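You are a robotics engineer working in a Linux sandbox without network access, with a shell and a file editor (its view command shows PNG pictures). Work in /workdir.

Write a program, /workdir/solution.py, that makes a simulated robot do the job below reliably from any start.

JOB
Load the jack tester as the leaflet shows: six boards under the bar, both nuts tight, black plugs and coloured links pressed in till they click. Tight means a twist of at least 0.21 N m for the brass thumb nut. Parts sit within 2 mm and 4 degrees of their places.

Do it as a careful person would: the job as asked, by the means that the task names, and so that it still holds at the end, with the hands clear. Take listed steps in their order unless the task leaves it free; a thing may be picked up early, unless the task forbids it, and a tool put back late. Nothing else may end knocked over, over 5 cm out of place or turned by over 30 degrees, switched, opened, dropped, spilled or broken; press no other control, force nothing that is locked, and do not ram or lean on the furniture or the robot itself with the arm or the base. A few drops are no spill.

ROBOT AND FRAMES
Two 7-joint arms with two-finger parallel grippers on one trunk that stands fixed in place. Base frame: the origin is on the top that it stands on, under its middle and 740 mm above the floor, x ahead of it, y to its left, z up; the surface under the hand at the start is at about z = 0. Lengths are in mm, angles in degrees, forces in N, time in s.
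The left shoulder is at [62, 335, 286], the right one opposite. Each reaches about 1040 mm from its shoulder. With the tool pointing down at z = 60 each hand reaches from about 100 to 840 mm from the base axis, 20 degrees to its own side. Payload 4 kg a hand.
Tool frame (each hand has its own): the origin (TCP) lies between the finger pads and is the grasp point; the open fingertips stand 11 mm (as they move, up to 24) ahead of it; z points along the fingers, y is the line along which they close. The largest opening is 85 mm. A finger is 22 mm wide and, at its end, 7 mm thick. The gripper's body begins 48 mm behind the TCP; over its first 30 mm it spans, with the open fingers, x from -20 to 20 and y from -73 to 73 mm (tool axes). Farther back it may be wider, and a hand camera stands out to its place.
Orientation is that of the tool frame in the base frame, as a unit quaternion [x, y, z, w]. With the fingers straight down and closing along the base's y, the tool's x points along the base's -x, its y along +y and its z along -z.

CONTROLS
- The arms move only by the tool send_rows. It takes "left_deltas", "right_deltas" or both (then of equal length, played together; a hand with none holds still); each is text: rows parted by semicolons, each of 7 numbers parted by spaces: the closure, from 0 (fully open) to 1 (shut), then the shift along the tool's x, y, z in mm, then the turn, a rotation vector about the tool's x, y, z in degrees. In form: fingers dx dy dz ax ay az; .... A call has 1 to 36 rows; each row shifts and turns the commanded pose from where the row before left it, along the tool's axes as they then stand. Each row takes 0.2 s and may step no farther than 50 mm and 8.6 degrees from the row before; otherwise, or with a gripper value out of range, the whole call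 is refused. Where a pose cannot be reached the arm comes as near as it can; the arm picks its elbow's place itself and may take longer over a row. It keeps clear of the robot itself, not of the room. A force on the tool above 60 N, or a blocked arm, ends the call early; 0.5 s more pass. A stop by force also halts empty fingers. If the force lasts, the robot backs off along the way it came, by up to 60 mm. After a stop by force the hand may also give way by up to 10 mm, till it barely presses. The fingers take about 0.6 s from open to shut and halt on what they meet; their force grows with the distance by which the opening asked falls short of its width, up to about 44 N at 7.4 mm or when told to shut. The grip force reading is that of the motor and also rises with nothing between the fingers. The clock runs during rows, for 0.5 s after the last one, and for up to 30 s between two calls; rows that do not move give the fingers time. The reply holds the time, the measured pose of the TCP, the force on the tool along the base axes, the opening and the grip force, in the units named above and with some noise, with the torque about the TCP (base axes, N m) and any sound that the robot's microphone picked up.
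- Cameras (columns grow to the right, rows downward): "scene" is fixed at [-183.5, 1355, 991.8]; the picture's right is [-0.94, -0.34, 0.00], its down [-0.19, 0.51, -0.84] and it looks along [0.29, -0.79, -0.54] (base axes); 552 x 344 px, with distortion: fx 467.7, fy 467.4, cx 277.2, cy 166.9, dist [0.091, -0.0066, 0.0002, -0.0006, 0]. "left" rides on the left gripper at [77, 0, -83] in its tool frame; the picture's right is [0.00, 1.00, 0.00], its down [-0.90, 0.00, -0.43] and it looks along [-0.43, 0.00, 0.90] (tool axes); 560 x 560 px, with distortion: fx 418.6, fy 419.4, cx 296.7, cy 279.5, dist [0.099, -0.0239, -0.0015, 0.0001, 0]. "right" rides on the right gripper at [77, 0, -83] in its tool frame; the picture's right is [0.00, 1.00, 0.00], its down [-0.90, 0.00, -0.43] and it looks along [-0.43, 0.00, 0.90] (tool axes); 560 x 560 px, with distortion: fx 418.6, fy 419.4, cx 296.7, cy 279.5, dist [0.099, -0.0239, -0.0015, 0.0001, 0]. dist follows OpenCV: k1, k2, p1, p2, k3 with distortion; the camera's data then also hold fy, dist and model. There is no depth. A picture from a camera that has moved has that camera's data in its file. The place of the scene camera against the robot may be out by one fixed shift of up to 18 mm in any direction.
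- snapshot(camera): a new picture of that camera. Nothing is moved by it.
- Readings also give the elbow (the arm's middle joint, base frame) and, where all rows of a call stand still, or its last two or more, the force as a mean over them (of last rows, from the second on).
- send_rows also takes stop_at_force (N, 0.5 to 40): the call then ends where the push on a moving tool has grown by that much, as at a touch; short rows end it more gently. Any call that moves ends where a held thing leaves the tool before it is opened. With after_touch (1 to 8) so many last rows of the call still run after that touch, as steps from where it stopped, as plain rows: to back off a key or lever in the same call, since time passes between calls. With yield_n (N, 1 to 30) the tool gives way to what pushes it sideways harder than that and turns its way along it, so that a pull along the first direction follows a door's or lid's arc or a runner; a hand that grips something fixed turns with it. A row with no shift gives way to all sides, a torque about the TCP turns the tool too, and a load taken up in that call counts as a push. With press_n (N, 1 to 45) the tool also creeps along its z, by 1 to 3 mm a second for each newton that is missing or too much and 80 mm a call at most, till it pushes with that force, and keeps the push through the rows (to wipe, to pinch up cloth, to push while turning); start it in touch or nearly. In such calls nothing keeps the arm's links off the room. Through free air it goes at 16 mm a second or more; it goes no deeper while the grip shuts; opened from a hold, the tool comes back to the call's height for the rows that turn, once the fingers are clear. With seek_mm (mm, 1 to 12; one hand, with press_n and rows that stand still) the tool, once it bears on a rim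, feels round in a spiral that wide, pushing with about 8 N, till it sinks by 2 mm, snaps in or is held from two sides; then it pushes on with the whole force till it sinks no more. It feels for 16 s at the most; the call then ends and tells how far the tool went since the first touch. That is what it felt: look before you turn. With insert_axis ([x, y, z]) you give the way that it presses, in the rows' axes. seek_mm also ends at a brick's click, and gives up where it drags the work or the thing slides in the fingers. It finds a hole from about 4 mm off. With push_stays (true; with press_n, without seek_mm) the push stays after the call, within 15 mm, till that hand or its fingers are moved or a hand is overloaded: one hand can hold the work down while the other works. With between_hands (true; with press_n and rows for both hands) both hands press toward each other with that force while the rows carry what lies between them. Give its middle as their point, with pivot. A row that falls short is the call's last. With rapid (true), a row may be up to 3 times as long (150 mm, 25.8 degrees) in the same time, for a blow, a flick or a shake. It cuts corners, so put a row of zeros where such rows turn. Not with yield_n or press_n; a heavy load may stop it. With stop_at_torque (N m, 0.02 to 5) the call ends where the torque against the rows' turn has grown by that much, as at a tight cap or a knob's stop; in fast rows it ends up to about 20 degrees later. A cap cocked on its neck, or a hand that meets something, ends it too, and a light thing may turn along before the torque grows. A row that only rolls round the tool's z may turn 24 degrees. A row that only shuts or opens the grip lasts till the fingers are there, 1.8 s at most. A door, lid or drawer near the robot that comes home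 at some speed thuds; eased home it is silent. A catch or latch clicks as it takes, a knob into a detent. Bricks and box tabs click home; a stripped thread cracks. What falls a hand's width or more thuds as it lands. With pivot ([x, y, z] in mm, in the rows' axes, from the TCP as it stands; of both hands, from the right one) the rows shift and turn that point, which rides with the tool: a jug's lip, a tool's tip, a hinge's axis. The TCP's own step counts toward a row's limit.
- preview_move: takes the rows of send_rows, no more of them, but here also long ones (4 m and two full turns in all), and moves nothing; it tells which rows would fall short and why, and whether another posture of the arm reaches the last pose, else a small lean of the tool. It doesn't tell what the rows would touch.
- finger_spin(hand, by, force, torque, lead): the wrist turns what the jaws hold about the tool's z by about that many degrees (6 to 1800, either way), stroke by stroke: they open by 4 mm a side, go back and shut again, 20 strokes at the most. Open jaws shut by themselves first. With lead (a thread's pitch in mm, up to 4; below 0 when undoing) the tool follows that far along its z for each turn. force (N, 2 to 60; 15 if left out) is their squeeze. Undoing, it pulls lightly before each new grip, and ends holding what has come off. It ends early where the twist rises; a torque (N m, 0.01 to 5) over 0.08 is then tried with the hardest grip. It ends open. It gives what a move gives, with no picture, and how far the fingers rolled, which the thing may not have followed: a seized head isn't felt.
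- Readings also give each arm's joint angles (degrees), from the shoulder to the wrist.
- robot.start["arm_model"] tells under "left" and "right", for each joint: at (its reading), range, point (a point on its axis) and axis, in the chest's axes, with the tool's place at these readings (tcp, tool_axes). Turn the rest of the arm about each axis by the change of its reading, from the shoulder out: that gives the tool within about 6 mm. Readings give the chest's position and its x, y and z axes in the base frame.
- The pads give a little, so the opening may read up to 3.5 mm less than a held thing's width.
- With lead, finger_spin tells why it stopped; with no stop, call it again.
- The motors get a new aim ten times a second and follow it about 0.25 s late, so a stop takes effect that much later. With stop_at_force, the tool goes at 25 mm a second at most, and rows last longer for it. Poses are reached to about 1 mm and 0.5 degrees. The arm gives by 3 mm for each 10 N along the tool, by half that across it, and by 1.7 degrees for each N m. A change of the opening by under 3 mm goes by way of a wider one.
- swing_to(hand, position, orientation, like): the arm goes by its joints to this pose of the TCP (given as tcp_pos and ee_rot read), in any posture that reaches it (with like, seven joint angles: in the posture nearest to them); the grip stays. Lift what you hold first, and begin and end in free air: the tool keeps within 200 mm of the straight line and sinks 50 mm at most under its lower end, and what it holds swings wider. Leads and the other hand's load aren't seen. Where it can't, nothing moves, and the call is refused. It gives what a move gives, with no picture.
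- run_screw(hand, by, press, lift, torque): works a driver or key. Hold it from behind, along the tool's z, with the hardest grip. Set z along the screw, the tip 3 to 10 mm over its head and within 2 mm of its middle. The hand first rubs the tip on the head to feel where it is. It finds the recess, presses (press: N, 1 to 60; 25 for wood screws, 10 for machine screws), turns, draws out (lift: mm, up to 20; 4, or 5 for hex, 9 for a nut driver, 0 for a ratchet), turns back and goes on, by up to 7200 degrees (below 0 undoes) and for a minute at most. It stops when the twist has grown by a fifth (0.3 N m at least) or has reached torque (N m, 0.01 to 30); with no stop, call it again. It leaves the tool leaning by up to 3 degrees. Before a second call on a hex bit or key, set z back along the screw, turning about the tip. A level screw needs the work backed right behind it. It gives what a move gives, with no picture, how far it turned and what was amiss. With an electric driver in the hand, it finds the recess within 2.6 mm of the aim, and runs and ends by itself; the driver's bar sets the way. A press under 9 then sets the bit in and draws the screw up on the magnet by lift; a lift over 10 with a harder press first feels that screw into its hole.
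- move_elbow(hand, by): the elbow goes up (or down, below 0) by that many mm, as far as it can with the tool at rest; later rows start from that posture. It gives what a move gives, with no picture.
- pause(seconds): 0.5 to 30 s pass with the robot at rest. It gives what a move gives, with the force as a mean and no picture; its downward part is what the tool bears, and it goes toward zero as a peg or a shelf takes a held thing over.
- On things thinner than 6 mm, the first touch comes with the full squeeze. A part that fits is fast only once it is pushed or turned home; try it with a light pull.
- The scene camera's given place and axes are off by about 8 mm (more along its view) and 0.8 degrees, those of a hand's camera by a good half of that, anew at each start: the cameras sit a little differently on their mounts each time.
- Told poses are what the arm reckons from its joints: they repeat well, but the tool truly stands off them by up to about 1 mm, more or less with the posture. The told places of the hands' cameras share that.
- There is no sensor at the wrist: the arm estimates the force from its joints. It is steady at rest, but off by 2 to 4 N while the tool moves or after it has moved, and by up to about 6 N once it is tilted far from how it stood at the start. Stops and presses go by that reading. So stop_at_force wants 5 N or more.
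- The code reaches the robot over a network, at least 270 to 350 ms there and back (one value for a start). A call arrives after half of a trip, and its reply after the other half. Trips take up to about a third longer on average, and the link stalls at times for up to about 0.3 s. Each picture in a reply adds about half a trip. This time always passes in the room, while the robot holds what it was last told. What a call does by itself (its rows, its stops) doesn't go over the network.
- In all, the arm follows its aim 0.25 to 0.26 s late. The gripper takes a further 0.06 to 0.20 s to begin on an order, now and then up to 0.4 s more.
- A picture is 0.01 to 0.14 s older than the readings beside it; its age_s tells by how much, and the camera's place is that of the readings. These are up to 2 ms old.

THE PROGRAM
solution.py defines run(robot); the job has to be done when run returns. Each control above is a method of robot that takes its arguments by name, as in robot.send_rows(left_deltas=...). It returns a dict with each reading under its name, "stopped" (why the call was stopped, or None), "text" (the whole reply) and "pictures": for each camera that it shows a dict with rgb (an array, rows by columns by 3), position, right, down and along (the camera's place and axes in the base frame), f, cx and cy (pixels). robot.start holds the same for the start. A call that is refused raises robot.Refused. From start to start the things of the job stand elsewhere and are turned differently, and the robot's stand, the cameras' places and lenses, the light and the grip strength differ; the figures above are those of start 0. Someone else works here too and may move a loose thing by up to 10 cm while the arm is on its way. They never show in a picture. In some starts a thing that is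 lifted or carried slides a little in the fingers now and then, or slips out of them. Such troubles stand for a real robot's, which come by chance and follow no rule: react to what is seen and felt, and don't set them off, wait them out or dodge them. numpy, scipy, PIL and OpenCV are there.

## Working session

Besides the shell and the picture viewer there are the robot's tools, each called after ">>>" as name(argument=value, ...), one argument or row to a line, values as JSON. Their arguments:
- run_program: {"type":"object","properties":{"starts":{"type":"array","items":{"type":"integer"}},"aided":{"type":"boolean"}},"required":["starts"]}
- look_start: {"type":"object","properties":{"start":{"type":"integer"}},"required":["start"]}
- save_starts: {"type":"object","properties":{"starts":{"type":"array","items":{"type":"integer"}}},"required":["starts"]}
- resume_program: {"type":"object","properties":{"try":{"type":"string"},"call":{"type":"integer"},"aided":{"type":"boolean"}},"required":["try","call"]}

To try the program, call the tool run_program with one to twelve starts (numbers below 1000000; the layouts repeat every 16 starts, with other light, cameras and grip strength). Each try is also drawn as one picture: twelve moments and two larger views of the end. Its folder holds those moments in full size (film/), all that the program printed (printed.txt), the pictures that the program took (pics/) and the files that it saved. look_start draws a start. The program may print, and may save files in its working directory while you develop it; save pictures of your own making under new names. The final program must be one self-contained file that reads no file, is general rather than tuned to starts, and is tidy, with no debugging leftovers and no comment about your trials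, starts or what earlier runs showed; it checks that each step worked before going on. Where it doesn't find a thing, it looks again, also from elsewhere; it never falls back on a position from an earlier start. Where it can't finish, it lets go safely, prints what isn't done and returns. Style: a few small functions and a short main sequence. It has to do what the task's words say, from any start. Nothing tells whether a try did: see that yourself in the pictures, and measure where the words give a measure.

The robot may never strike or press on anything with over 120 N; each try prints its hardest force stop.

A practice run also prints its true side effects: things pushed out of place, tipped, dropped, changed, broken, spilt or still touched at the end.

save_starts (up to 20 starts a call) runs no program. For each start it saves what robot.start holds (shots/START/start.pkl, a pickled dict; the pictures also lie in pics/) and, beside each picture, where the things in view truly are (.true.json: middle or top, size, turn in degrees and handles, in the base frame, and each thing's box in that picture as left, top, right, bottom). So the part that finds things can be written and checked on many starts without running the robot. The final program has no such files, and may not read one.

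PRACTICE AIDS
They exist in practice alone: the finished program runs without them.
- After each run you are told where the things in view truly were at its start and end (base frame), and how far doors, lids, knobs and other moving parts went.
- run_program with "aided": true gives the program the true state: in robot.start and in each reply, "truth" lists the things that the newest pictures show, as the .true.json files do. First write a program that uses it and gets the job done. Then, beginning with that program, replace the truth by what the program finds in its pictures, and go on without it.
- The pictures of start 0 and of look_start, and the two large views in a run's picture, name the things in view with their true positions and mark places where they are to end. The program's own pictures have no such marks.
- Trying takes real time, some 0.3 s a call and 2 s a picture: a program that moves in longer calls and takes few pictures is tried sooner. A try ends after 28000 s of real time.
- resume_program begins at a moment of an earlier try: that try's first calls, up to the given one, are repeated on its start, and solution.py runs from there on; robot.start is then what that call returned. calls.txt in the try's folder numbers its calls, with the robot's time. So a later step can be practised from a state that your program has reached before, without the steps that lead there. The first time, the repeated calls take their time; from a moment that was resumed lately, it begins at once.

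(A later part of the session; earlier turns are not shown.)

```bash
cd /workdir/dev; cat src/30_arm.py src/40_view.py src/45_fit.py
```

```text
# ---------------------------------------------------------------- the arms

OPEN = 85.0
CAMERA = frame((77, 0, -83), (0, -25.45, 0)) @ turned(Z, 90)
SWIVELS = np.repeat([0, -25, 25, -50, 50, -80, 80], 2)
FLIPS = np.tile([1, -1], len(SWIVELS) // 2)


def tip_reach(gap):
    """How far the fingertips stand ahead of the TCP at an opening."""
    return np.sqrt(57.15 ** 2 - (gap / 2 - 6) ** 2) - 32.9


def closure(gap):
    return float(np.interp(gap, (0, 8.4, 17.2, 30, 42, 64.4, 85), (1, 0.9, 0.8, 0.65, 0.5, 0.25, 0)))


def finger_boxes(gap):
    """Pad, backing and knuckle of each finger as (x, y, z) ranges in the tool frame."""
    half, tip = gap / 2, tip_reach(gap)
    one = [((-11, 11), (half, half + 7), (tip - 38, tip)),
           ((-8, 8), (half + 7, half + 13.5), (tip - 38, tip - 4)),
           ((-19, 19), (half, half + 13), (tip - 52, tip - 38)),
           ((-14, 14), (half + 13, half + 31), (tip - 54, tip - 42))]
    return [(x, (side * y[0], side * y[1]), z) for side in (1, -1) for x, y, z in one]


def pad_shape():
    """The rubber pads of the open fingers."""
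    corners = [(x * side, z) for side in (1, -1) for x, z in ((11, -26.8), (11, 9.6), (9.6, 11))]
    return [Solid([(x, side * y, z) for x, z in corners for y in (42.6, 44)], "black") for side in (1, -1)]


@lru_cache(maxsize=None)
def finger_solids(gap):
    half, tip = gap / 2, tip_reach(gap)
    linkage = [(half, tip - 45), (half + 32, tip - 45), (68, -70), (66, -92), (6, -92)]
    return [box(*ranges) for ranges in finger_boxes(gap)] + [
        Solid([(x, side * y, z) for x in (-20, 20) for y, z in linkage]) for side in (1, -1)]


@lru_cache(maxsize=None)
def hand_balls(gap):
    """Middles and radii of balls that cover the gripper and its camera."""
    fingers = np.vstack([lattice(*ranges, step) for ranges, step in zip(finger_boxes(gap), 2 * (4.5, 6.5, 13, 13))])
    groups = [(fingers, 0),
              (lattice((-9, 9), (-56 - gap / 10, 56 + gap / 10), (-80, -59), 19), 13),
              (lattice((72, 91), (-7, 7), (-106, -91), 20), 13),
              (lattice((-48, -38), (-14, 14), (-110, -91), 20), 13),
              (lattice((50, 72), (-36, 36), (-156, -154), 24), 20),
              (np.outer((-118, -145, -175), Z), 43)]
    return (np.vstack([points for points, _ in groups]),
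            np.concatenate([np.full(len(points), float(radius)) for points, radius in groups]))


def hand_clearance(tools, gap, solids, enough=20.0):
    points, radii = hand_balls(round(gap))
    return clearance(carry(tools, points), solids, radii, enough)


def plane_turn(angle, i, j):
    """Rotation matrices that turn axis i toward axis j by angles in radians."""
    R = np.tile(np.eye(3), np.shape(angle) + (1, 1))
    R[..., i, i] = R[..., j, j] = np.cos(angle)
    R[..., j, i] = np.sin(angle)
    R[..., i, j] = -R[..., j, i]
    return R


def roll_and_bend(roll, bend):
    return plane_turn(roll, 0, 1) @ plane_turn(bend, 2, 0)


class Chain:
    """Kinematics of one arm, whose joints roll and bend in turn."""
    RADII = np.array([52, 52, 52, 55, 48, 46, 46, 48, 45, 44])

    def __init__(self, model, chest):
        points = np.array(model["point"] + [model["tcp"]]) + chest
        axes, tool = unit(np.array(model["axis"])), np.array(model["tool_axes"]).T
        for n, reading in enumerate(model["at"]):
            back = turned(axes[n], -reading)[:3, :3]
            points[n + 1:] = (points[n + 1:] - points[n]) @ back.T + points[n]
            axes[n + 1:], tool = axes[n + 1:] @ back.T, back @ tool
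        self.signs, self.limits, self.tool_axes = np.sign(axes.sum(1)), np.array(model["range"]), tool.round()
        self.shoulder = np.r_[points[0, :2], points[1, 2]]
        self.upper = np.array([0, points[2, 1] - points[0, 1], points[3, 2] - points[1, 2]])
        self.fore = np.array([0, points[5, 1] - points[2, 1], points[5, 2] - points[3, 2]])
        self.hand = points[7, 2] - points[5, 2]

    def forward(self, joints):
        """The tool frame, the elbow and the wrist."""
        t = np.moveaxis(np.radians(joints * self.signs), -1, 0)
        upper = roll_and_bend(t[0], t[1])
        fore = upper @ roll_and_bend(t[2], t[3])
        elbow = self.shoulder + upper @ self.upper
        wrist = elbow + fore @ self.fore
        tool = np.tile(np.eye(4), t.shape[1:] + (1, 1))
        tool[..., :3, :3] = fore @ roll_and_bend(t[4], t[5]) @ plane_turn(t[6], 0, 1) @ self.tool_axes
        tool[..., :3, 3] = wrist + tool[..., :3, 2] * self.hand
        return tool, elbow, wrist

    def inverse(self, tool, swivel=SWIVELS, flip=FLIPS):
        """Joint angles for each swivel of the upper arm and flip of the wrist; NaN out of reach."""
        tool = tool[..., None, :, :]
        w = tool[..., :3, 3] - tool[..., :3, 2] * self.hand - self.shoulder
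        (_, ay, az), (_, by, bz) = self.upper, self.fore
        t3 = np.radians(swivel) * self.signs[2]
        cos3, sin3 = np.cos(t3), np.sin(t3)
        rest = (np.sum(w * w, -1) - self.upper @ self.upper - self.fore @ self.fore) / 2 - ay * by * cos3
        with np.errstate(invalid="ignore"):
            t4 = np.arctan2(ay * sin3, az) + np.arccos(rest / (bz * np.hypot(az, ay * sin3)))
            vx, vy = bz * np.sin(t4) * cos3 - by * sin3, ay + by * cos3 + bz * np.sin(t4) * sin3
            out = np.sqrt(w[..., 0] ** 2 + w[..., 1] ** 2 - vy ** 2)
        t2 = np.arctan2(out, w[..., 2]) - np.arctan2(vx, az + bz * np.cos(t4))
        t1 = np.arctan2(w[..., 1], w[..., 0]) - np.arctan2(vy, out)
        t3 = np.broadcast_to(t3, t4.shape)
        M = np.swapaxes(roll_and_bend(t1, t2) @ roll_and_bend(t3, t4), -1, -2) @ tool[..., :3, :3] @ self.tool_axes.T
        t5 = np.arctan2(flip * M[..., 1, 2], flip * M[..., 0, 2])
        t6 = flip * np.arccos(np.clip(M[..., 2, 2], -1, 1))
        t7 = np.arctan2(flip * M[..., 2, 1], -flip * M[..., 2, 0])
        return (np.degrees(np.stack([t1, t2, t3, t4, t5, t6, t7], -1)) * self.signs + 180) % 360 - 180

    def like(self, joints, tool):
        """Joint angles for another tool frame in the same kind of posture."""
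        flip = 1 if joints[5] * self.signs[5] >= 0 else -1
        return self.inverse(tool, joints[2:3], np.array([flip]))[..., 0, :]

    def strain(self, joints):
        """A cost for awkward postures, infinite beyond the joints' ranges."""
        room = np.nan_to_num(np.minimum(joints - self.limits[:, 0], self.limits[:, 1] - joints), nan=-1)
        cost = np.maximum(0, 1 - room / (15, 15, 15, 6, 20, 12, 20)).sum(-1) * 2 + np.abs(joints[..., 2]) / 60
        cost += np.clip(1 - joints[..., 5] * self.signs[5] / 15, 0, 1) + np.maximum(0, 3 - joints[..., 3] / 12)
        return np.where(room.min(-1) > 1, cost, np.inf)

    def stroke_strain(self, start, end):
        """Postures at the start of a short straight stroke, and the cost of making it in each."""
        first, last = self.inverse(start), self.inverse(end)
        jump = np.nan_to_num(np.abs(first - last).max(-1))
        cost = np.maximum(self.strain(first), self.strain(last)) + jump / 60
        return first, np.where(jump < 70, cost, np.inf)

    def balls(self, joints):
        """Middles of balls, with RADII, that cover the arm from mid upper arm to the gripper."""
        tool, elbow, wrist = self.forward(joints)
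        middles = [self.shoulder + (elbow - self.shoulder) * k for k in (0.4, 0.6, 0.8, 1)]
        middles += [elbow + (wrist - elbow) * k for k in (0.25, 0.5, 0.75, 1)]
        return np.stack(middles + [wrist + tool[..., :3, 2] * k for k in (50, 100)], -2)


def rows_along(path, fingers):
    """Rows that lead from each frame of a path to the next."""
    steps = inv(path[:-1]) @ path[1:]
    turns = Rotation.from_matrix(steps[:, :3, :3]).as_rotvec(degrees=True)
    return np.c_[np.full(len(steps), fingers), steps[:, :3, 3], turns]


def straight(start, end, step):
    shift, turn = offset(start, end)
    count = int(max(norm(shift) / step, norm(turn) / 8.4)) + 1
    share = np.linspace(0, 1, count + 1)[:, None]
    return moved(start, share * shift, share * turn)


class Arm:
    """One arm with its gripper and camera."""

    def __init__(self, robot, side, readings):
        self.robot, self.side, self.readings = robot, side, readings
        self.chain = Chain(robot.start["arm_model"][side], robot.start["chest position"])
        x, y, z = self.chain.shoulder
        self.column = [post(x, y, 48, (0, 170)), box((x - 58, x), (y - 25, y + 25), (0, 100)),
                       capsule((x, y, 220), (x, y, z), 66)]
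        self.parked = np.array([np.sign(y) * 80, -3, 0, 112, 0, 71, 0]) * self.chain.signs
        self.mount, self.correction, self.gains = CAMERA, np.eye(4), np.float32((0.97, 1, 0.92))
        self.fingers = 0.0
        self.load, self.sounds, self.trail = None, [], []

    def read(self, name):
        return np.array(self.readings[f"{self.side}_{name}"], float)

    @property
    def tool(self):
        return self.correction @ self.told

    @property
    def told(self):
        return frame(self.read("tcp_pos"), Rotation.from_quat(self.read("ee_rot")).as_rotvec(degrees=True))

    @property
    def joints(self):
        return self.read("joint angles")

    @property
    def gap(self):
        return float(np.clip(self.read("finger_gap"), 0, OPEN))

    def solids(self, joints):
        tool, elbow, wrist = self.chain.forward(joints)
        return [capsule(self.chain.shoulder, elbow, 58), capsule(elbow, wrist, 56),
                capsule(wrist, tool[:3, 3] - 100 * tool[:3, 2], 48),
                box((-58, 102), (-48, 48), (-170, -80)).at(tool), box((-21, 21), (-75, 75), (-95, 25)).at(tool)]

    def silhouette(self):
        return self.solids(self.joints)[:-1] + placed(finger_solids(round(self.gap)), self.tool)

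    def room(self, joints, gap, solids, enough=25.0):
        """The clearance of the arm, its hand and its load in each posture."""
        tools = self.chain.forward(joints)[0]
        gaps = np.minimum(hand_clearance(tools, gap, solids, enough),
                          clearance(self.chain.balls(joints), solids, Chain.RADII, enough))
        if self.load:
            points = carry(tools @ self.load.in_hand, self.load.part.kind.points)
            gaps = np.minimum(gaps, clearance(points, solids, 0, enough))
        return gaps

    def call(self, control, **arguments):
        try:
            reply = getattr(self.robot, control)(**arguments)
        except self.robot.Refused as refusal:
            raise NoWay(f"{control} was refused: {refusal}") from refusal
        self.readings.update(reply)
        self.sounds += [reply["heard"]] if reply.get("heard") else []
        if self.load:
            part, width = self.load.part, self.load.hold.width
            part.pose = self.tool @ self.load.in_hand
            if self.gap < min(width - 4, 9):
                self.load = None
                raise Setback(f"the {part.kind.name} slipped out of the fingers")
        return reply

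    def play(self, rows, **options):
        for first in range(0, len(rows), 36):
            text = "; ".join(" ".join(f"{value:.4f}" for value in row) for row in rows[first:first + 36])
            reply = self.call("send_rows", **{f"{self.side}_deltas": text}, **options)
            if reply["stopped"]:
                break
        return reply

    def still(self, count):
        return np.tile([self.fingers, 0, 0, 0, 0, 0, 0], (count, 1))

    def glide(self, *goals, step=30.0, settle=1, **options):
        """Go straight from frame to frame."""
        starts = (self.tool,) + goals[:-1]
        rows = [rows_along(straight(a, b, step), self.fingers) for a, b in zip(starts, goals)]
        return self.play(np.vstack(rows + [self.still(settle)]), **options)

    def shift(self, by, **options):
        return self.glide(moved(self.tool, by), **options)

    def press(self, way, force, rows, **options):
        return self.play(self.still(rows), press_n=force, insert_axis=(way @ self.tool[:3, :3]).tolist(), **options)

    def line_up(self, goal):
        """Come as near to a frame close by as the play in the joints allows."""
        for gain in (1, 0.7, 0.6, 0.5, 0.5):
            shift, turn = offset(self.tool, goal)
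            if norm(shift * (1, 1, 0.4)) < 0.35 and norm(turn) < 0.4:
                break
            self.glide(moved(self.tool, gain * shift, gain * turn), step=12, settle=2)

    def set_gap(self, gap):
        self.fingers = closure(gap)
        return self.play(self.still(1))

    def is_at(self, tool, within=6.0):
        shift, turn = offset(self.tool, tool)
        return norm(shift) < within and norm(turn) < 2.5

    def swing(self, start, goal):
        """Go from one posture to another with all joints turning evenly, in halves if it cannot be done at once."""
        change, tool, reply = np.abs(goal - start), self.chain.forward(goal)[0], None
        if change[:6].max() < 15 and change[6] < 60:
            reply = self.glide(tool, step=20)
        elif change[0] < 70 and change[:6].max() < 110:
            with suppress(NoWay):
                reply = self.call("swing_to", hand=self.side, position=tool[:3, 3].tolist(), like=goal.tolist(),
                                  orientation=Rotation.from_matrix(tool[:3, :3]).as_quat().tolist())
        if reply is None:
            self.swing(start, (start + goal) / 2)
            self.swing((start + goal) / 2, goal)
        elif reply["stopped"]:
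            raise Setback(f"the {self.side} arm was stopped: {reply['stopped']}")
        elif not self.is_at(tool):
            raise NoWay(f"the {self.side} arm fell short")
# ---------------------------------------------------------------- pictures

ANY = (-9, 9)
PALETTE = {  # the mix of red, green and blue that it stands out by; ranges of redness, blueness and brightness
    "white": ((1.8, 0, 0), (-0.12, 0.1), (-0.15, 0.1), (0.25, 9)),
    "paper": ((1, 0, 0), (-0.02, 0.15), (-0.25, -0.07), (-0.4, 9)),
    "steel": ((0.7, 0.3, 0.5), (-0.15, 0.1), (-0.15, 0.1), (-0.3, 9)),
    "pin": ((1, 0, 0), (-0.25, 0.3), (-0.9, 0.1), (-0.9, 9)),
    "black": ((0, -0.5, -0.5), (-0.15, 0.2), (-0.2, 0.2), (-9, -0.35)),
    "hole": ((-1, 0, 0), ANY, ANY, (-9, 0)),
    "brass": ((1, 0, -1), (-0.1, 0.35), (-1.1, -0.2), ANY),
    "yellow": ((1, 0, -1), (-0.1, 0.25), (-9, -0.2), ANY),
    "orange": ((0, 0, -1), (0.15, 0.9), (-9, -0.15), ANY),
    "red": ((1, -1, 0), (0.4, 9), (-0.2, 0.15), ANY),
    "blue": ((0, -1.5, 1.5), ANY, (0.28, 9), ANY)}
COLOURS = list(PALETTE)
CHANNELS = np.array([entry[0] for entry in PALETTE.values()], np.float32)
RANGES = np.array([entry[1:] for entry in PALETTE.values()], np.float32)


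def ramp(value, low, high):
    return np.clip((value - low) / (high - low), 0, 1)


class View:
    """A hand camera's picture, with where it was taken from."""

    def __init__(self, picture, tool, arm, gap, blockers):
        self.rgb, self.arm = cv2.GaussianBlur(picture["rgb"], (0, 0), 0.6), arm
        self.brightness = float(np.percentile(self.rgb[::4, ::4, 1], 55))
        self.matrix = np.array([[picture["f"], 0, picture["cx"]],
                                [0, picture.get("fy", picture["f"]), picture["cy"]], [0, 0, 1]])
        self.lens = np.array(picture.get("dist", np.zeros(5)), float)
        axes = np.array([picture["right"], picture["down"], picture["along"]]).T
        self.told = frame(tool[:3, 3], Rotation.from_matrix(axes @ CAMERA[:3, :3].T).as_rotvec(degrees=True))
        self.blockers = blockers + placed(finger_solids(round(gap)), self.tool)

    @property
    def tool(self):
        return self.arm.correction @ self.told

    @property
    def camera(self):
        return self.tool @ self.arm.mount

    @property
    def eye(self):
        return self.camera[:3, 3]

    def project(self, points, pose=np.eye(4)):
        """The pixels of points that are given in the frame `pose`."""
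        x, y, depth = np.moveaxis(carry((inv(self.camera) @ pose).astype(points.dtype), points), -1, 0)
        x, y = x / np.maximum(depth, 5), y / np.maximum(depth, 5)
        k1, k2, p1, p2, k3 = self.lens.tolist()
        (fx, _, cx), (_, fy, cy), _ = self.matrix.tolist()
        r2 = np.minimum(x * x + y * y, 1.3)
        swell = 1 + r2 * (k1 + r2 * (k2 + r2 * k3)) + 2 * (p1 * y + p2 * x)
        return np.stack([(x * swell + p2 * r2) * fx + cx, (y * swell + p1 * r2) * fy + cy], -1)

    def on_level(self, pixels, height):
        """The points at a height that these pixels show."""
        flat = cv2.undistortPoints(np.reshape(pixels, (-1, 1, 2)).astype(float), self.matrix, self.lens)[:, 0]
        return self.slid(carry(self.camera, np.c_[flat, np.ones(len(flat))]), height)

    def slid(self, points, height):
        """Points moved along their lines of sight to a height."""
        eye = self.eye
        return eye + (points - eye) * ((height - eye[2]) / np.minimum(points[..., 2] - eye[2], -0.02))[..., None]

    def shows(self, points, cover=()):
        """Which points are in the picture and not behind anything."""
        pixels = self.project(points)
        framed = ((pixels >= 3) & (pixels < np.array(self.rgb.shape[1::-1]) - 3)).all(-1)
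        return framed & ~hidden(self.eye, points, self.blockers + list(cover))

    def scale(self, point):
        """Pixels per mm at a point."""
        camera = self.camera
        return self.matrix[0, 0] / max((point - camera[:3, 3]) @ camera[:3, 2], 20)

    def merit(self, point):
        """How well the picture can show a point: near is good, and from straight above there is glare."""
        return self.scale(point) * (0.5 + ramp(angle_between(self.eye - point, Z), 10, 25))

    def sample(self, pixels):
        """The colours at these pixels, without the camera's cast."""
        flat = pixels.reshape(-1, pixels.shape[-2], 2).astype(np.float32)
        values = cv2.remap(self.rgb, flat, None, cv2.INTER_LINEAR, borderValue=(0, 255, 0))
        return values.reshape(pixels.shape[:-1] + (3,)) * self.arm.gains

    def likeness(self, samples, colours):
        """How well samples fit colours of the palette, from 0 to 1."""
        red, green, blue = np.moveaxis(np.log(samples + 6), -1, 0)
        traits = red - green, blue - green, green - float(np.log(self.brightness + 6))
        off = np.float32(0)
        for n, (trait, soft) in enumerate(zip(traits, (0.15, 0.13, 0.45))):
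            off = np.maximum(off, np.maximum(RANGES[:, n, 0][colours] - trait, trait - RANGES[:, n, 1][colours]) / soft)
        return 1 - np.minimum(off, 1)
# ---------------------------------------------------------------- fitting shapes to pictures

def rim(solid, eye, spacing):
    """Points on the outline of one solid as the eye sees it, and the outward normals there."""
    rays = solid.points - eye
    ahead = unit(rays.mean(0))
    across = np.linalg.svd(ahead[None])[2][1:]
    loop = cv2.convexHull((rays @ across.T / (rays @ ahead)[:, None]).astype(np.float32), returnPoints=False)[:, 0]
    corners, sides = rays[loop], rays[np.roll(loop, -1)] - rays[loop]
    normals = np.cross(sides, unit(corners + sides / 2))
    run = np.r_[0, np.cumsum(norm(normals, axis=1))]
    count = max(6, round(run[-1] / spacing))
    share, n = np.modf(np.interp((np.arange(count) + 0.5) * run[-1] / count, run, np.arange(len(run))))
    n = n.astype(int)
    return eye + corners[n] + share[:, None] * sides[n], unit(normals[n]) * -np.sign(normals[n] @ ahead)[:, None]


def outline(solids, eye, spacing, margin=0.6):
    """Points, outward normals and inner colours of the colour borders that the eye sees on a body."""
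    rims = {n: rim(solid, eye, spacing) for n, solid in enumerate(solids) if solid.colour}
    points, normals = (np.vstack(arrays) for arrays in zip(*rims.values()))
    owners = np.repeat(list(rims), [len(points) for points, _ in rims.values()])
    hits = first_hits(eye, np.vstack([points + step * normals for step in (-margin, 0.05, margin)]), solids)
    inner, beside, outer = np.where(np.isfinite(hits.min(1)), hits.argmin(1), -1).reshape(3, -1)
    colours = np.array([COLOURS.index(solid.colour) if solid.colour else -1 for solid in solids] + [-1])
    keep = (inner == owners) & (colours[beside] != colours[owners]) & (colours[outer] != colours[owners])
    return points[keep], normals[keep], colours[owners[keep]]


def spacing_for(solids):
    return 0.5 + norm(solids[0].high - solids[0].low) / 60


def seen_outline(view, solids, pose, cover):
    """The part of a body's outline that the picture shows, and its share of the whole."""
    points, normals, colours = outline(solids, carry(inv(pose), view.eye[None])[0], spacing_for(solids))
    keep = view.shows(carry(pose, np.vstack([points + normals, points - normals])), cover).reshape(2, -1).all(0)
    return points[keep], normals[keep], colours[keep], keep.sum() / max(len(keep), 1)


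def find_edges(view, points, normals, colours, reach):
    """How far along each normal the picture shows that colour's border, and how clearly (0 to 1)."""
    pixels = view.project(points)
    across = view.project(points + normals) - pixels
    scale = norm(across, axis=1)
    steps = np.arange(-2 * reach - 3, 2 * reach + 4) / 2
    profile = view.sample(pixels[:, None] + steps[:, None] * unit(across)[:, None])
    signal = np.einsum("nsc,nc->ns", profile, CHANNELS[colours])
    drop, steps = signal[:, :-4] - signal[:, 4:], steps[3:-3]
    drop = np.where(colours[:, None] == COLOURS.index("pin"), np.abs(drop), drop)  # metal may look light or dark
    before, here, after = drop[:, :-2], drop[:, 1:-1], drop[:, 2:]
    strength = here / (profile[:, 3:-3].mean(-1) + 15) * ((here >= before) & (here > after))
    pick = np.arange(len(points)), (np.sqrt(np.maximum(strength - 0.05, 0)) * np.exp(-0.7 * (steps / reach) ** 2)).argmax(1)
    fine = 0.25 * (after - before)[pick] / np.maximum((2 * here - before - after)[pick], 1e-6)
    return (steps[pick[1]] + fine.clip(-0.25, 0.25)), scale, ramp(strength[pick], 0.05, 0.2)


def levers(points, normals, origin):
    """How far points move along their normals for each mm of shift and each degree of turn about the origin."""
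    return np.c_[normals, np.radians(np.cross(points - origin, normals))]


def edge_equations(view, border, pose, reach):
    """Weighted points, normals and misses of an outline against the picture."""
    points, normals = carry(pose, border[0]), border[1] @ pose[:3, :3].T
    miss, scale, clarity = find_edges(view, points, normals, border[2], reach)
    weight = np.sqrt(clarity / (1 + (miss / (0.25 * reach)) ** 2))
    return points, normals * (scale * weight)[:, None], miss * weight


def calibrate(arm, views, tester):
    """Fit the camera's mount to the nest and the open fingers; returns where this arm finds the tester."""
    nest, pads, start = nest_shape(), pad_shape(), tester
    for reach in (30, 30, 20, 12, 8, 6, 5, 5, 3, 3, 2, 2):
        slack = np.array([30, 30, 0.01 if reach > 3 else 1, 0.03, 0.03, 5, 4, 4, 6, 0.4, 0.4, 0.4])
        rows = [np.diag(1 / slack)]
        misses = [np.concatenate(offset(tester, start) + offset(np.eye(4), inv(arm.mount) @ CAMERA)) / slack]
        for view, on_bench in product(views, (1, 0) if reach < 6 else (1,)):
            border = seen_outline(view, nest, tester, []) if on_bench else outline(pads, arm.mount[:3, 3], 1)
            points, normals, miss = edge_equations(view, border, tester if on_bench else view.tool, reach)
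            local = carry(inv(view.camera), points), normals @ view.camera[:3, :3]
            trust = 0.25 if on_bench else 1
            rows.append(trust * np.c_[on_bench * levers(points, normals, tester[:3, 3]), -levers(*local, 0)])
            misses.append(trust * miss)
        step = np.linalg.lstsq(np.vstack(rows), np.concatenate(misses), rcond=None)[0]
        tester, arm.mount = moved(tester, step[:3], step[3:6]), arm.mount @ frame(step[6:9], step[9:])
    spots = carry(tester, lattice((15, 30), (-100, 100), (DECK, DECK), 5))
    deck = np.vstack([view.sample(view.project(spots))[view.shows(spots)] for view in views])
    deck = deck[deck[:, 1] <= np.median(deck[:, 1])]
    arm.gains = (arm.gains * DECK_TINT / np.median(deck / deck[:, 1:2], 0)).astype(np.float32)
    return tester


def fit(solids, pose, views, cover, slack=(20, 20, 5, 15, 15, 30), axes=np.eye(3), reach=3.0):
    """Move a body onto its edges in the pictures. Slack is how far it may shift and turn about these axes."""
    start, stiffness = pose, np.kron(np.eye(2), axes.T) / np.array(slack)[:, None]
    scales = [view.scale(pose[:3, 3]) for view in views]
    for n, span in enumerate((reach, reach, reach / 2, 1, 0.7)):
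        if n % 2 == 0:
            borders = [seen_outline(view, solids, pose, cover) for view in views]
        rows, misses = [stiffness], [stiffness @ np.concatenate(offset(pose, start))]
        for view, scale, border in zip(views, scales, borders):
            if len(border[0]):
                points, normals, miss = edge_equations(view, border, pose, max(2, round(span * scale)))
                rows.append(0.5 * min(scales) / scale * levers(points, normals, pose[:3, 3]))
                misses.append(0.5 * min(scales) / scale * miss)
        step = np.linalg.lstsq(np.vstack(rows), np.concatenate(misses), rcond=None)[0]
        pose = moved(pose, step[:3], step[3:])
    return pose


def agreement(solids, pose, view, cover):
    """How many mm of a body's outline the picture bears out, how many are in sight, and what share of all that is."""
    points, normals, colours, visible = seen_outline(view, solids, pose, cover)
    if not len(points):
        return 0.0, 0.0, 0.0
    points, normals = carry(pose, points), normals @ pose[:3, :3].T
    miss, scale, clarity = find_edges(view, points, normals, colours, max(2, round(view.scale(pose[:3, 3]))))
    close = ramp(np.abs(miss) / np.maximum(1, 0.5 * scale), 2, 0.6)
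    like = view.likeness(view.sample(view.project(points - 1.3 * normals)), colours)
    return np.sum(clarity * close * like) * spacing_for(solids), len(points) * spacing_for(solids), visible
```

```bash
cd /workdir/dev; cat src/50_parts.py src/60_cell.py
```

```text
# ---------------------------------------------------------------- the loose parts

@dataclass(eq=False)
class Kind:
    """What is known beforehand about one sort of part. Directions and points are in the part's own frame."""
    name: str
    count: int
    shape: list
    colour: str  # its main colour, with the middle and the radius of that patch
    middle: tuple
    radius: float
    rests: list  # the directions that are up when it lies on a flat surface
    leans: np.ndarray  # other directions that may be up
    lays: list  # how it may be laid down: the direction that is up, how far off that it may be let go, and a cost
    round: bool = False
    pins: float = 0.0  # how deep it stands in the tray when upright

    @cached_property
    def solids(self):
        return [solid for solid in self.shape if (solid.high - solid.low).min() > 1]

    @cached_property
    def points(self):
        """Points all over its surface."""
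        points = []
        for solid in self.solids:
            middle = solid.points.mean(0)
            cage = np.vstack([lattice(*zip(solid.low, solid.high), 7), (*middle[:2], solid.low[2])])
            points += [cage + (middle - cage) * np.array([first_hits(p, middle[None], [solid])[0] for p in cage])]
        return np.vstack(points)

    @cached_property
    def body(self):
        """Those of its points that are not on the pins."""
        return self.points[self.points[:, 2] > self.points[:, 2].min() + self.pins - 0.1]

    @cached_property
    def sketches(self):
        """Its outline from each of the SIGHTS, cut down to the same number of points, and a weight for its length."""
        outlines = [outline(self.shape, 400 * sight, 2.0) for sight in SIGHTS]
        lengths = np.array([len(points) for points, _, _ in outlines])
        return [np.array([arrays[n][np.linspace(0, len(arrays[n]) - 1, 44).astype(int)] for arrays in outlines], kind)
                for n, kind in enumerate((np.float32, np.float32, int))] + [(lengths / lengths.max()) ** 0.2]

    @cached_property
    def attitudes(self):
        """The ways in which it may lie, each with its patch over the origin and its lowest point on z = 0."""
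        poses = upright(np.vstack([self.rests, self.leans])) @ frame(-np.array(self.middle))
        poses[:, 2, 3] -= carry(poses, self.points)[..., 2].min(1)
        return combined(ROLLS, poses)


def leaning(angles, ways=1):
    return combined(turned(Z, np.arange(ways) * 360 / ways), turned(Y, np.array(angles)))[:, :3, 2]


SIGHTS = directions(160)
TOPPLED = [(0, 0.56, -0.83), (0, -0.88, -0.46), (0.86, 0, -0.5), (-0.86, 0, -0.5)]  # a board on its jack and one edge
BOARD = Kind("board", 6, board_shape(), "white", (0, -5, 1.6), 16, [Z], np.vstack([leaning([20], 6), TOPPLED]), [(Z, 35, 0)])
BAR = Kind("bar", 1, bar_shape(), "hole", (0, 0, 4), 6, [Z], np.array([(0, y, 1) for y in (-1.2, -0.4, 0.4, 1.2)]),
           [(Z, 0, 0), (-Z, 0, 0)] + [(np.array(up), 0, 3) for up in product([0], (0.8, -0.8), (0.6, -0.6))])
NUT = Kind("nut", 2, nut_shape(), "brass", (0, 0, 0), 13, [Z, X, -Z], leaning([15, 30, 45, 60, 75, 120, 150]),
           [(Z, 30, 0), (X, 5, 6)], True)
PLUG = Kind("plug", 6, plug_shape(), "black", (0, 0, 9), 8, [Z, X], leaning([15, 30, 45, 60, 75, 105, 125]),
            [(X, 30, 0)], True, 13.5)
LINKS = [Kind(f"{colour} link", 1, link_shape(colour), colour, (0, 0, 7.4), 12, [Z, Y, -Z, X],
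              np.array([up for up in directions(50) if up[1] > 0]),
              [(Y, 30, 0), (-Y, 30, 0), (X, 15, 0), (-X, 15, 0), (Z, 0, 0)], False, 15) for colour in SOCKET_YS]
KINDS = [BAR, BOARD, *LINKS, NUT, PLUG]
NUT_SIDES = np.array([np.eye(4), frame(5 * Z, 180 * X)])  # its head looks the same either way up


@dataclass(eq=False)
class Part:
    kind: Kind
    pose: np.ndarray
    score: float = 0.0  # the share of its outline that the pictures bear out
    evidence: float = 0.0  # the same in mm, less what they contradict
    views: list = field(default_factory=list)  # the pictures that show it where it is now
    seated: bool = False

    @property
    def middle(self):
        return carry(self.pose, np.array([self.kind.middle]))[0]

    def solids(self):
        return placed(self.kind.solids, self.pose)

    def overlaps(self, other):
        core = carry(self.pose, 0.7 * self.kind.points + 0.3 * np.array(self.kind.middle))
        return clearance(carry(inv(other.pose), core), other.kind.solids, enough=0) < -1


@dataclass(eq=False)
class Seat:
    """Where a part belongs: its equally good poses there, and how high above them it is lined up."""
    kind: Kind
    poses: np.ndarray
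    height: float
    lean: float  # how far from upright the hand may be as it puts the part in
    part: Part = None

    def misfit(self, pose):
        """How far a pose is off the seat: sideways, in height and in angle."""
        shift = pose[:3, 3] - self.poses[0, :3, 3]
        axes = [2] if self.kind.round else [0, 2]
        angles = np.max([angle_between(self.poses[:, :3, n], pose[:3, n]) for n in axes], 0)
        return np.array([norm(shift[:2]), abs(shift[2]), angles.min()])


def leaflet_steps(tester):
    """The seats, step by step in the leaflet's order."""
    def at(x, y, z, yaw, *turns):
        return combined(tester @ frame((x, y, z), yaw * Z), *turns)

    return [[Seat(BOARD, at(JACK_X - 8, y, DECK, -90), 9, 32) for y in JACK_YS],
            [Seat(BAR, at(JACK_X, 0, DECK + 14, 90, HALF_TURN, turned(X, np.array([0, 180]))), 23, 32)],
            [Seat(NUT, at(JACK_X, y, DECK + 25.5, 0, ROLLS), 14, 6) for y in STUD_YS],
            [Seat(PLUG, at(JACK_X, y, DECK + 26.5, 0, ROLLS), 17, MOST_LEAN) for y in JACK_YS],
            [Seat(link, at(SOCKET_X, SOCKET_YS[link.colour], DECK + 6.5, 90, HALF_TURN), 19, MOST_LEAN) for link in LINKS]]


def judged(kind, pose, views, cover):
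    """A part in this pose, with what the pictures say to it."""
    borne, length, visible = np.array([agreement(kind.shape, pose, view, cover) for view in views]).T
    return Part(kind, pose, borne.sum() / max(length.sum(), 1) * ramp(visible.sum(), 0.1, 0.7),
                borne.sum() - 0.45 * length.sum(), [view for view, share in zip(views, visible) if share > 0.3])


def rough_scores(kind, poses, view, margin):
    """How well a part in each of many poses would explain the picture."""
    sights = (unit(np.einsum("nij,ni->nj", poses[:, :3, :3], view.eye - poses[:, :3, 3])) @ SIGHTS.T).argmax(1)
    points, normals, colours, weights = kind.sketches
    inner, outer = (view.sample(view.project((points + step * normals)[sights], poses)) for step in (-margin, margin))
    colours = colours[sights]
    contrast = np.einsum("npc,npc->np", inner - outer, CHANNELS[colours]) / (inner[..., 1] + outer[..., 1] + 30)
    return np.mean(view.likeness(inner, colours) * (0.15 + ramp(contrast, 0.02, 0.2)), 1) * weights[sights]


def climb(kind, poses, views, freedom):
    """Poses improved by small random steps, the best first, and their scores. Freedom scales shifts and turns."""
    random, swing = np.random.default_rng(0), min(1, 25 / np.ptp(kind.points[:, 0]))
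    for shift, turn, margin in ((1.2, 7, 1.8), (0.6, 4, 1.2)):
        steps = random.normal(size=(30 * len(poses), 6)) * freedom
        poses = moved(np.repeat(poses, 30, 0), shift * steps[:, :3], turn * swing * steps[:, 3:])
        scores = np.mean([rough_scores(kind, poses, view, margin) for view in views], 0).reshape(-1, 30)
        poses, scores = poses[scores.argmax(1) + 30 * np.arange(len(scores))], scores.max(1)
    return poses[np.argsort(-scores)], -np.sort(-scores)


def search(kind, poses, views):
    """The few best poses near first guesses that were made for the first view, the likeliest of them first."""
    def likeliest(poses, count):
        return poses[np.argsort(-sum(rough_scores(kind, poses, view, 2.5) for view in views))[:count]]

    free, origins = poses[:120], poses[:120, :3, 3]
    if len(views) > 1:
        free = np.concatenate([moved(free, views[0].slid(origins, origins[:, 2] + up) - origins) for up in range(-8, 29, 4)])
    free, scores = climb(kind, likeliest(free, 20), views, np.ones(6))
    best = []
    for pose in free[scores > max(0.33, 0.85 * scores[0])]:
        if all(norm(pose[:3, 3] - other[:3, 3]) > 5 or angle_between(pose[:3, 2], other[:3, 2]) > 15 for other in best):
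            best.append(pose)
    flats = [climb(kind, likeliest(poses[poses[:, 2, :3] @ up > 0.999][:100], 6), views, np.array([1.5, 1.5, 0, 0, 0, 1]))
             for up in kind.rests if best]
    return best[:2] + [flat[0] for flat, flat_scores in flats if flat_scores[0] > max(0.33, 0.6 * scores[0])]


def plan_view(view, middle, extent, step):
    """A level square grid of points round a middle, and their colours in the picture."""
    ticks = np.arange(-extent, extent, step)
    grid = np.stack(np.meshgrid(middle[0] + ticks, middle[1] + ticks, middle[2]), -1)[:, :, 0]
    return grid, view.sample(view.project(grid.astype(np.float32)))


def patches(kind, view, middle, extent):
    """Points level with the middle that lie in line with blobs of a kind's main colour, the clearest first."""
    grid, samples = plan_view(view, middle, extent + 3 * kind.radius, kind.radius / 4)
    colour = COLOURS.index(kind.colour)
    contrast = cv2.morphologyEx(samples @ CHANNELS[colour], cv2.MORPH_TOPHAT, np.ones((13, 13))) / (samples[..., 1] + 15)
    like = view.likeness(samples, colour) * (0.3 + 0.7 * ramp(contrast, 0.08, 0.3))
    blobs = cv2.GaussianBlur(like, (0, 0), 2.2) - cv2.GaussianBlur(like, (0, 0), 5.5)
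    peaks = (blobs > 0.15) & (blobs == cv2.dilate(blobs, np.ones((9, 9))))
    points = grid[peaks][np.argsort(-blobs[peaks])]
    return points[np.abs(points - middle).max(1) < extent]


def long_edges(view, middle, extent):
    """The ends of the long straight edges in a picture, as points level with the middle."""
    grid, samples = plan_view(view, middle, extent, 1.5)
    lines = cv2.createLineSegmentDetector().detect(np.uint8(samples[..., 0].clip(0, 255)))[0]
    ends = grid[0, 0] + 1.5 * np.reshape([] if lines is None else lines, (-1, 2, 2)) @ np.eye(2, 3)
    return ends[np.abs(norm(ends[:, 1] - ends[:, 0], axis=1) - 240) < 110]


def guesses(kind, view, foot, sunk):
    """Poses of a part whose patch is in line with a point of the surface that it lies on."""
    poses = combined(frame(foot + lattice((-1, 1), (-1, 1), (0, 0), 1) * kind.radius * 0.28), kind.attitudes)
    poses[poses[:, 2, 2] > 0.999, 2, 3] -= sunk
    heights = carry(poses, np.array([kind.middle]))[:, 0, 2]
    return moved(poses, (view.slid(foot, heights) - foot) * (1, 1, 0))


def bar_guesses(holes, edges):
    """Poses of the bar that put two of its holes on two of these points, or one of its corners on an edge's end."""
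    def along(a, b):
        return frame(a, np.degrees(np.arctan2(*(b - a)[1::-1])) * Z)

    poses = []
    for a, b in combinations(holes, 2):
        pitches = round(norm(b - a) / 40)
        if 1 <= pitches <= 3 and abs(norm(b - a) / pitches - 40) < 4:
            poses += [along((a + b) / 2, b) @ frame((20 * pitches - x, 0, -8)) for x in JACK_YS[:-pitches]]
    for a, b in edges:
        poses += list(combined([along(a, b), along(b, a)], frame(lattice((156, 156), (-15, 15), (-8, -8), 3))))
    return combined(poses, BAR.attitudes[:len(BAR.leans) + 1])


class Scene:
    """What is known of the bench, and how it is found in pictures."""

    def __init__(self, robot_body):
        self.robot_body = self.standing = robot_body
        self.fixtures = []
        self.leaflets = [easel(420, (-1500, 1500)), box((690, 900), (-1500, 1500), (0, 1500))]
        self.tester = None
        self.parts, self.steps = [], []

    def set_tester(self, tester):
        self.tester, self.fixtures, self.steps = tester, placed(fixture_shapes(), tester), leaflet_steps(tester)
        self.standing = self.robot_body + placed(neighbour_shapes(), tester)
        self.leaflets = [easel(160, (-1000, 350)).at(tester)]

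    def loose(self, kind=None):
        return [part for part in self.parts if not part.seated and kind in (part.kind, None)]

    def seats_under(self, part, within):
        """The empty seats that a part is lined up with: sideways, in height and in angle."""
        return [seat for seats in self.steps for seat in seats
                if seat.kind is part.kind and not seat.part and (seat.misfit(part.pose) < within).all()]

    def supports(self, without=None):
        seated = [solid for part in self.parts if part.seated and part is not without for solid in part.solids()]
        return [BENCH] + self.fixtures + seated

    def cover(self, without=None):
        return self.supports(without) + self.standing + self.leaflets

    def obstacles(self, without=None):
        loose = [solid for part in self.parts if not part.seated and part is not without for solid in part.solids()]
        return self.cover(without) + loose

    def is_over(self, fixture, point):
        return fixture.distance(carry(inv(self.tester), point[None])[0] * (1, 1, 0) + Z) < 0

    def way_out(self, part):
        """The way to the nearest hole for a plug that stands jammed in the tray beside the holes, else zero."""
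        ways = TRAY_HOLES - carry(inv(self.tester) @ part.pose, np.array([(0, 0, -20)]))
        x, y, z = ways[norm(ways, axis=1).argmin()]
        jammed = part.kind is PLUG and part.pose[2, 2] > 0.97 and abs(x) > 2.5 and abs(y) < 4 and abs(z) < 5
        return jammed * np.sign(x) * self.tester[:3, 0]

    def fit_leaflets(self, views):
        sheet = box((0, 297), (-210, 210), (-0.5, 0), "paper").at(turned(Y, -62))
        points, normals = rim(sheet, np.array([-300, 0, 500]), 30)
        self.leaflets = []
        for y, spare in ((0, easel(170, (-300, 320))), (-650, easel(205, (-950, -385)))):
            poses = self.tester @ frame(lattice((150, 270), (y - 160, y + 160), (0, 0), 7))
            scores = sum((view.likeness(view.sample(view.project(points - side * 7 * normals, poses)), COLOURS.index("paper"))
                          * side).sum(1) for view in views for side in (1, -1))
            pose = fit([sheet], poses[scores.argmax()], views, self.standing, (30, 30, 0.01, 0.01, 0.01, 5), reach=8)
            self.leaflets.append(easel(0, (-212, 212)).at(pose) if scores.max() > 5 else spare.at(self.tester))

    def feet(self, view, points):
        """Where the lines of sight through these points meet a surface on which a part could lie."""
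        if not len(points):
            return points
        feet = view.eye + (points - view.eye) * np.minimum(first_hits(view.eye, points, self.supports()).min(1), 9)[:, None]
        x, y, _ = carry(inv(self.tester), feet).T
        return feet[view.shows(feet, self.standing + self.leaflets) & (x > -345) & (x < 425) & (y > -690) & (y < 615)]

    def flattened(self, part, within=12, depth=3):
        """The pose in which a part would lie flat on the surface under it, if that is about how it lies."""
        ups = np.vstack([part.kind.rests, np.negative(part.kind.rests)]) @ part.pose[:3, :3].T
        if part.kind.round and abs(part.pose[2, 2]) < 0.5:
            ups = (Z - part.pose[2, 2] * part.pose[:3, 2])[None]
        up = ups[ups[:, 2].argmax()]
        pose = frame(part.middle) @ upright(up) @ frame(-part.middle) @ part.pose
        drops = np.arange(-3, depth, 0.1)
        poses = moved(pose, np.outer(-drops, Z))
        points = part.kind.body if pose[2, 2] > 0.99 and self.is_over(TRAY, part.middle) else part.kind.points
        touching = clearance(carry(poses, points), self.supports(), enough=1) < 0.05
        return poses[touching.argmax()] if angle_between(up, Z) < within and touching.argmax() else None

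    def refined(self, kind, poses, views, reach=2.0):
        """The part that explains the pictures best, starting from these poses."""
        cover, slack = self.cover(), (20, 20, 10 if len(views) > 1 else 1, 15, 15, 30)
        parts = [judged(kind, fit(kind.shape, pose, views, cover, slack, reach=reach), views, cover)
                 for pose in (combined(poses, NUT_SIDES) if kind is NUT else poses)]
        for part in parts:
            part.evidence += 10 * clearance(carry(part.pose, kind.body) + 2 * Z, [BENCH] + self.fixtures[:2], enough=0)
        best = max(parts, key=lambda part: part.evidence, default=None)
        if not best or best.score < 0.45:
            return None
        pose = self.flattened(best)
        if pose is None:
            return best
        flat = judged(kind, fit(kind.shape, pose, views, cover, (9, 9, 0.01, 0.01, 0.01, 30), reach=1.5), views, cover)
        if flat.score > best.score - 0.04:
            return flat
        sunk = carry(pose - best.pose, kind.points)[:, 2]
        return replace(best, pose=pose) if sunk.mean() > 0.5 and np.abs(sunk).max() < 3.5 else best

    def explains(self, view, point):
        """Whether a part that is well borne out lies in line with this point."""
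        sure = [part for part in self.parts if part.seated or (part.score > 0.7 and len(part.views) > 1)]
        near = point + lattice((-4, 4), (-4, 4), (0, 0), 8)
        return bool(sure) and hidden(view.eye, 2 * near - view.eye, [solid for part in sure for solid in part.solids()]).any()

    def admit(self, part):
        """Add a part to those known, unless a better one is in its place. Of too many of a kind the least sure goes."""
        if part and part.score > 0.52 and clearance(part.middle[None], self.leaflets) > 0:
            others = self.loose() if self.seats_under(part, (6, 20, 20)) else self.parts
            rivals = [other for other in others if other.overlaps(part) or part.overlaps(other)]
            if all(not other.seated and other.evidence < part.evidence for other in rivals):
                self.parts = [other for other in self.parts if other not in rivals] + [part]
            if sum(other.kind is part.kind for other in self.parts) > part.kind.count:
                self.parts.remove(min(self.loose(part.kind), key=lambda other: other.evidence))

    def loose_kinds(self):
        return [kind for kind in KINDS if sum(part.seated and part.kind is kind for part in self.parts) < kind.count]

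    def find_parts(self, views, middle=None, extent=380, kinds=None):
        """Look for parts not yet known in pictures taken at about the same time."""
        for kind, view in product(kinds or self.loose_kinds(), views):
            centre = view.on_level((280, 250), 12)[0] if middle is None else view.slid(middle, 12)
            if kind is BAR:
                for level in (12, DECK + 22):
                    self.find_bar(view, views, view.slid(centre, level), extent)
                continue
            for foot in self.feet(view, patches(kind, view, centre, extent)):
                if not self.explains(view, foot):
                    poses = guesses(kind, view, foot, kind.pins * self.is_over(TRAY, foot))
                    self.admit(self.examine(kind, poses, view, views))

    def find_bar(self, view, views, centre, extent):
        holes, edges = patches(BAR, view, centre, extent + 100), long_edges(view, centre, extent + 150)
        screens = self.standing + self.leaflets + self.fixtures[:1]
        poses = bar_guesses(holes[view.shows(holes, screens)][:50], edges[view.shows(edges.mean(1), screens)])
        self.admit(len(poses) and self.examine(BAR, poses, view, views))

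    def examine(self, kind, poses, view, views):
        """The part that these guesses from one picture lead to, if any."""
        cover = self.cover()
        scores = rough_scores(kind, poses, view, 2.5)
        if scores.max() < 0.4:
            return None
        poses = poses[np.argsort(-scores)]
        body = carry(poses[0], kind.points[::5]) + 3 * Z
        worth = {other: other.shows(body, cover).mean() for other in views if other is not view}
        others = sorted((other for other in worth if worth[other] > 0.4), key=lambda other: -worth[other] * other.merit(body[0]))
        views = [view] + others[:2]
        return self.refined(kind, search(kind, poses, views), views)

    def review(self, views, middle, extent, kinds=None):
        """Bring the list of parts round a place up to date."""
        for part in self.loose():
            if part in self.parts and clearance(middle[None], part.solids(), enough=extent) < extent:
                now = judged(part.kind, part.pose, views, self.obstacles(part))
                if len(now.views) > 1:
                    self.parts.remove(part)
                    self.admit(self.refined(part.kind, [part.pose], views, 3))
        self.find_parts(views, middle, extent, kinds)
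# ---------------------------------------------------------------- moving about the bench

def raised(chain, joints, height):
    """The posture with the hand lifted by about that much."""
    lifted = chain.like(joints, moved(chain.forward(joints)[0], height * Z))
    if np.isfinite(chain.strain(lifted)) and np.abs(lifted - joints).max() < 60:
        return lifted
    return joints - np.eye(7)[1] * chain.signs[1] * height / 6


def waypoints(arm, start, goal, scattered):
    """Postures that a route may lead through: the two ends, some above and behind them, recent and random ones."""
    chain, stops = arm.chain, [start, goal] + arm.trail[-10:] * bool(scattered)
    for end in (start, goal):
        back = chain.like(end, chain.forward(end)[0] @ frame(-70 * Z))
        lifted = [raised(chain, end, height) for height in (45, 100, 170, 260)]
        tucked = np.r_[end[0], np.array([-18, 0, 105, 0, 93]) * chain.signs[1:6], end[6]]
        stops += lifted + [back, tucked, np.where(np.isin(np.arange(7), (1, 3)), arm.parked, lifted[1])]
    random = np.random.default_rng(scattered)
    between = start + (goal - start) * random.choice((0, 0.5, 1), (scattered, 1))
    spread = random.normal((0, -20, 0, -10, 0, 0, 0), (35, 20, 25, 25, 25, 30, 30), (scattered, 7))
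    stops = np.vstack([stops, between + spread * random.uniform(0.2, 1.3, (scattered, 1))])
    return stops[np.r_[True, True, np.isfinite(chain.strain(stops[2:]))]]


def route(arm, goal, solids):
    """The postures of a short way to the goal that keeps clear of the solids, low if there is a load; or None."""
    ends = np.array([arm.joints, goal])
    at_ends = arm.room(ends, arm.gap, solids)

    def is_free(a, b):
        path = np.linspace(a, b, int(np.abs(b - a).max() / 2.5) + 2)
        wanted = np.minimum(20, (at_ends - 1.5 + 0.6 * np.abs(path[:, None] - ends).max(-1)).min(1))
        return all((arm.room(path[n::4], arm.gap, solids) > wanted[n::4]).all() for n in range(min(4, len(path))))

    for scattered in (0, 60) if at_ends[1] > 0 else ():
        stops = waypoints(arm, *ends, scattered)
        stops = np.vstack([ends, stops[2:][arm.room(stops[2:], arm.gap, solids) > 20]])
        fall = np.maximum(0, arm.chain.forward(stops)[0][:, 2, 3] - 130) * bool(arm.load)
        lengths = np.abs((stops[:, None] - stops) * (1.5, 1.5, 1, 1, 1, 1, 0.7)).max(-1) + 25 + 0.4 * (fall[:, None] + fall)
        checked = set()
        while len(checked) < 300:
            total, onward = dijkstra(lengths, indices=1, return_predecessors=True)
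            if np.isinf(total[0]):
                break
            way = [0]
            while way[-1] != 1:
                a, b = way[-1], onward[way[-1]]
                fresh = (a, b) not in checked
                checked.add((a, b))
                if fresh and not is_free(stops[a], stops[b]):
                    lengths[a, b] = lengths[b, a] = np.inf
                    break
                way.append(b)
            else:
                return stops[way[1:]]
    return None


class Cell(Scene):
    """The robot and what is known of the bench."""

    def __init__(self, robot):
        readings = dict(robot.start)
        self.robot = robot
        self.arms = [Arm(robot, side, readings) for side in ("left", "right")]
        self.tried_grips, self.shoved = [], []
        super().__init__(MAST + BEHIND + [solid for arm in self.arms for solid in arm.column])

    def other(self, arm):
        return self.arms[arm is self.arms[0]]

    def tries(self, part):
        return sum(norm(tool[:3, 3] - part.middle) < 40 for _, tool in self.tried_grips)

    def shoves_at(self, part):
        return sum(norm(place - part.middle) < 25 for place in self.shoved)

    def travel(self, arm, goal, make_way=True):
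        """Take the arm through free air to a posture; the other arm gives way if it has to and holds nothing."""
        other = self.other(arm)
        if make_way and not other.load:
            if arm.room(np.linspace(arm.joints, goal, 12)[2:], arm.gap, other.solids(other.joints), 51).min() > 50:
                with suppress(NoWay):
                    return self.travel(arm, goal, make_way=False)
            self.park(other)
        stops = route(arm, goal, self.obstacles(arm.load and arm.load.part) + other.solids(other.joints))
        if stops is None:
            raise NoWay(f"no free way for the {arm.side} arm")
        for stop in stops:
            arm.trail.append(arm.joints)
            arm.swing(arm.joints, stop)

    def park(self, arm):
        goal = np.r_[arm.parked[:6], np.clip(arm.joints[6], -150, 150)]
        if arm.joints[5] * goal[5] < 0:
            goal[4:6] = np.copysign(155, arm.joints[4]), -goal[5]
        if np.abs(goal - arm.joints).max() > 30:
            with suppress(NoWay):
                self.travel(arm, goal, make_way=False)

    def snap(self, arm):
        picture = self.robot.snapshot(camera=arm.side)["pictures"][arm.side]
        return View(picture, arm.told, arm, arm.gap, self.other(arm).silhouette())

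    def snap_both(self):
        return [self.snap(arm) for arm in self.arms]

    def anchored(self, view):
        """A picture of the tester, with the camera's place corrected by where it shows the nest."""
        cover = [solid for part in self.parts for solid in part.solids()]
        play = np.clip(norm(view.eye - self.tester[:3, 3]) / 230, 1, 1.6) ** 2
        seen = fit(nest_shape(), self.tester, [view], cover, (0.6 * play, 0.6 * play, 0.3, 0.02, 0.02, 0.1 * play), reach=2 * play)
        view.told = inv(view.arm.correction) @ self.tester @ inv(seen) @ view.tool
        return view

    def look(self, target, distance, slant=20, arms=None, apart=(), drawback=lambda sights: 0):
        """Picture a place from about that distance and slant, and not from where the `apart` views were."""
        sights = combined(turned(Z, np.arange(0, 360, 30)), turned(Y, 180 - np.arange(10, 61, 10)))
        cost = np.abs(angle_between(sights[:, :3, 2], -Z) - slant) / 12 + drawback(sights[:, :3, 2])
        for view in apart:
            cost += np.maximum(0, 45 - angle_between(sights[:, :3, 2], target - view.eye)) / 5
        aims, cost = combined(sights, turned(Z, np.arange(0, 360, 45))), np.repeat(cost, 8)
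        busy = [solid for arm in self.arms if arm.load for solid in arm.solids(arm.joints)]
        solids, options = self.obstacles(), []
        for arm, stretch in product(arms or self.arms, (1, 1.3, 1.7)):
            tools = frame(target) @ aims @ frame(-distance * stretch * Z) @ inv(arm.mount)
            joints = arm.chain.inverse(tools, SWIVELS[:6], FLIPS[:6])
            total = arm.chain.strain(joints) + np.nan_to_num(norm(joints - arm.joints, axis=-1)) / 100
            for n, k in enumerate(total.argmin(1)):
                options.append((total[n, k] + cost[n] + 5 * (stretch - 1), arm, joints[n, k], tools[n]))
        tries = 0
        for total, arm, joints, tool in sorted(options, key=lambda option: option[0])[:400]:
            if not np.isfinite(total) or tool[2, 3] < 85 or arm.room(joints[None], OPEN, busy, 60)[0] < 60:
                continue
            in_sight = first_hits((tool @ arm.mount)[:3, 3], target[None], self.standing + self.fixtures).min() > 0.97
            if in_sight and tries < 6 and arm.room(joints[None], OPEN, solids)[0] > 22:
                tries += 1
                with suppress(NoWay):
                    self.travel(arm, joints)
                    return self.snap(arm)
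        raise NoWay("no place to look from")
```

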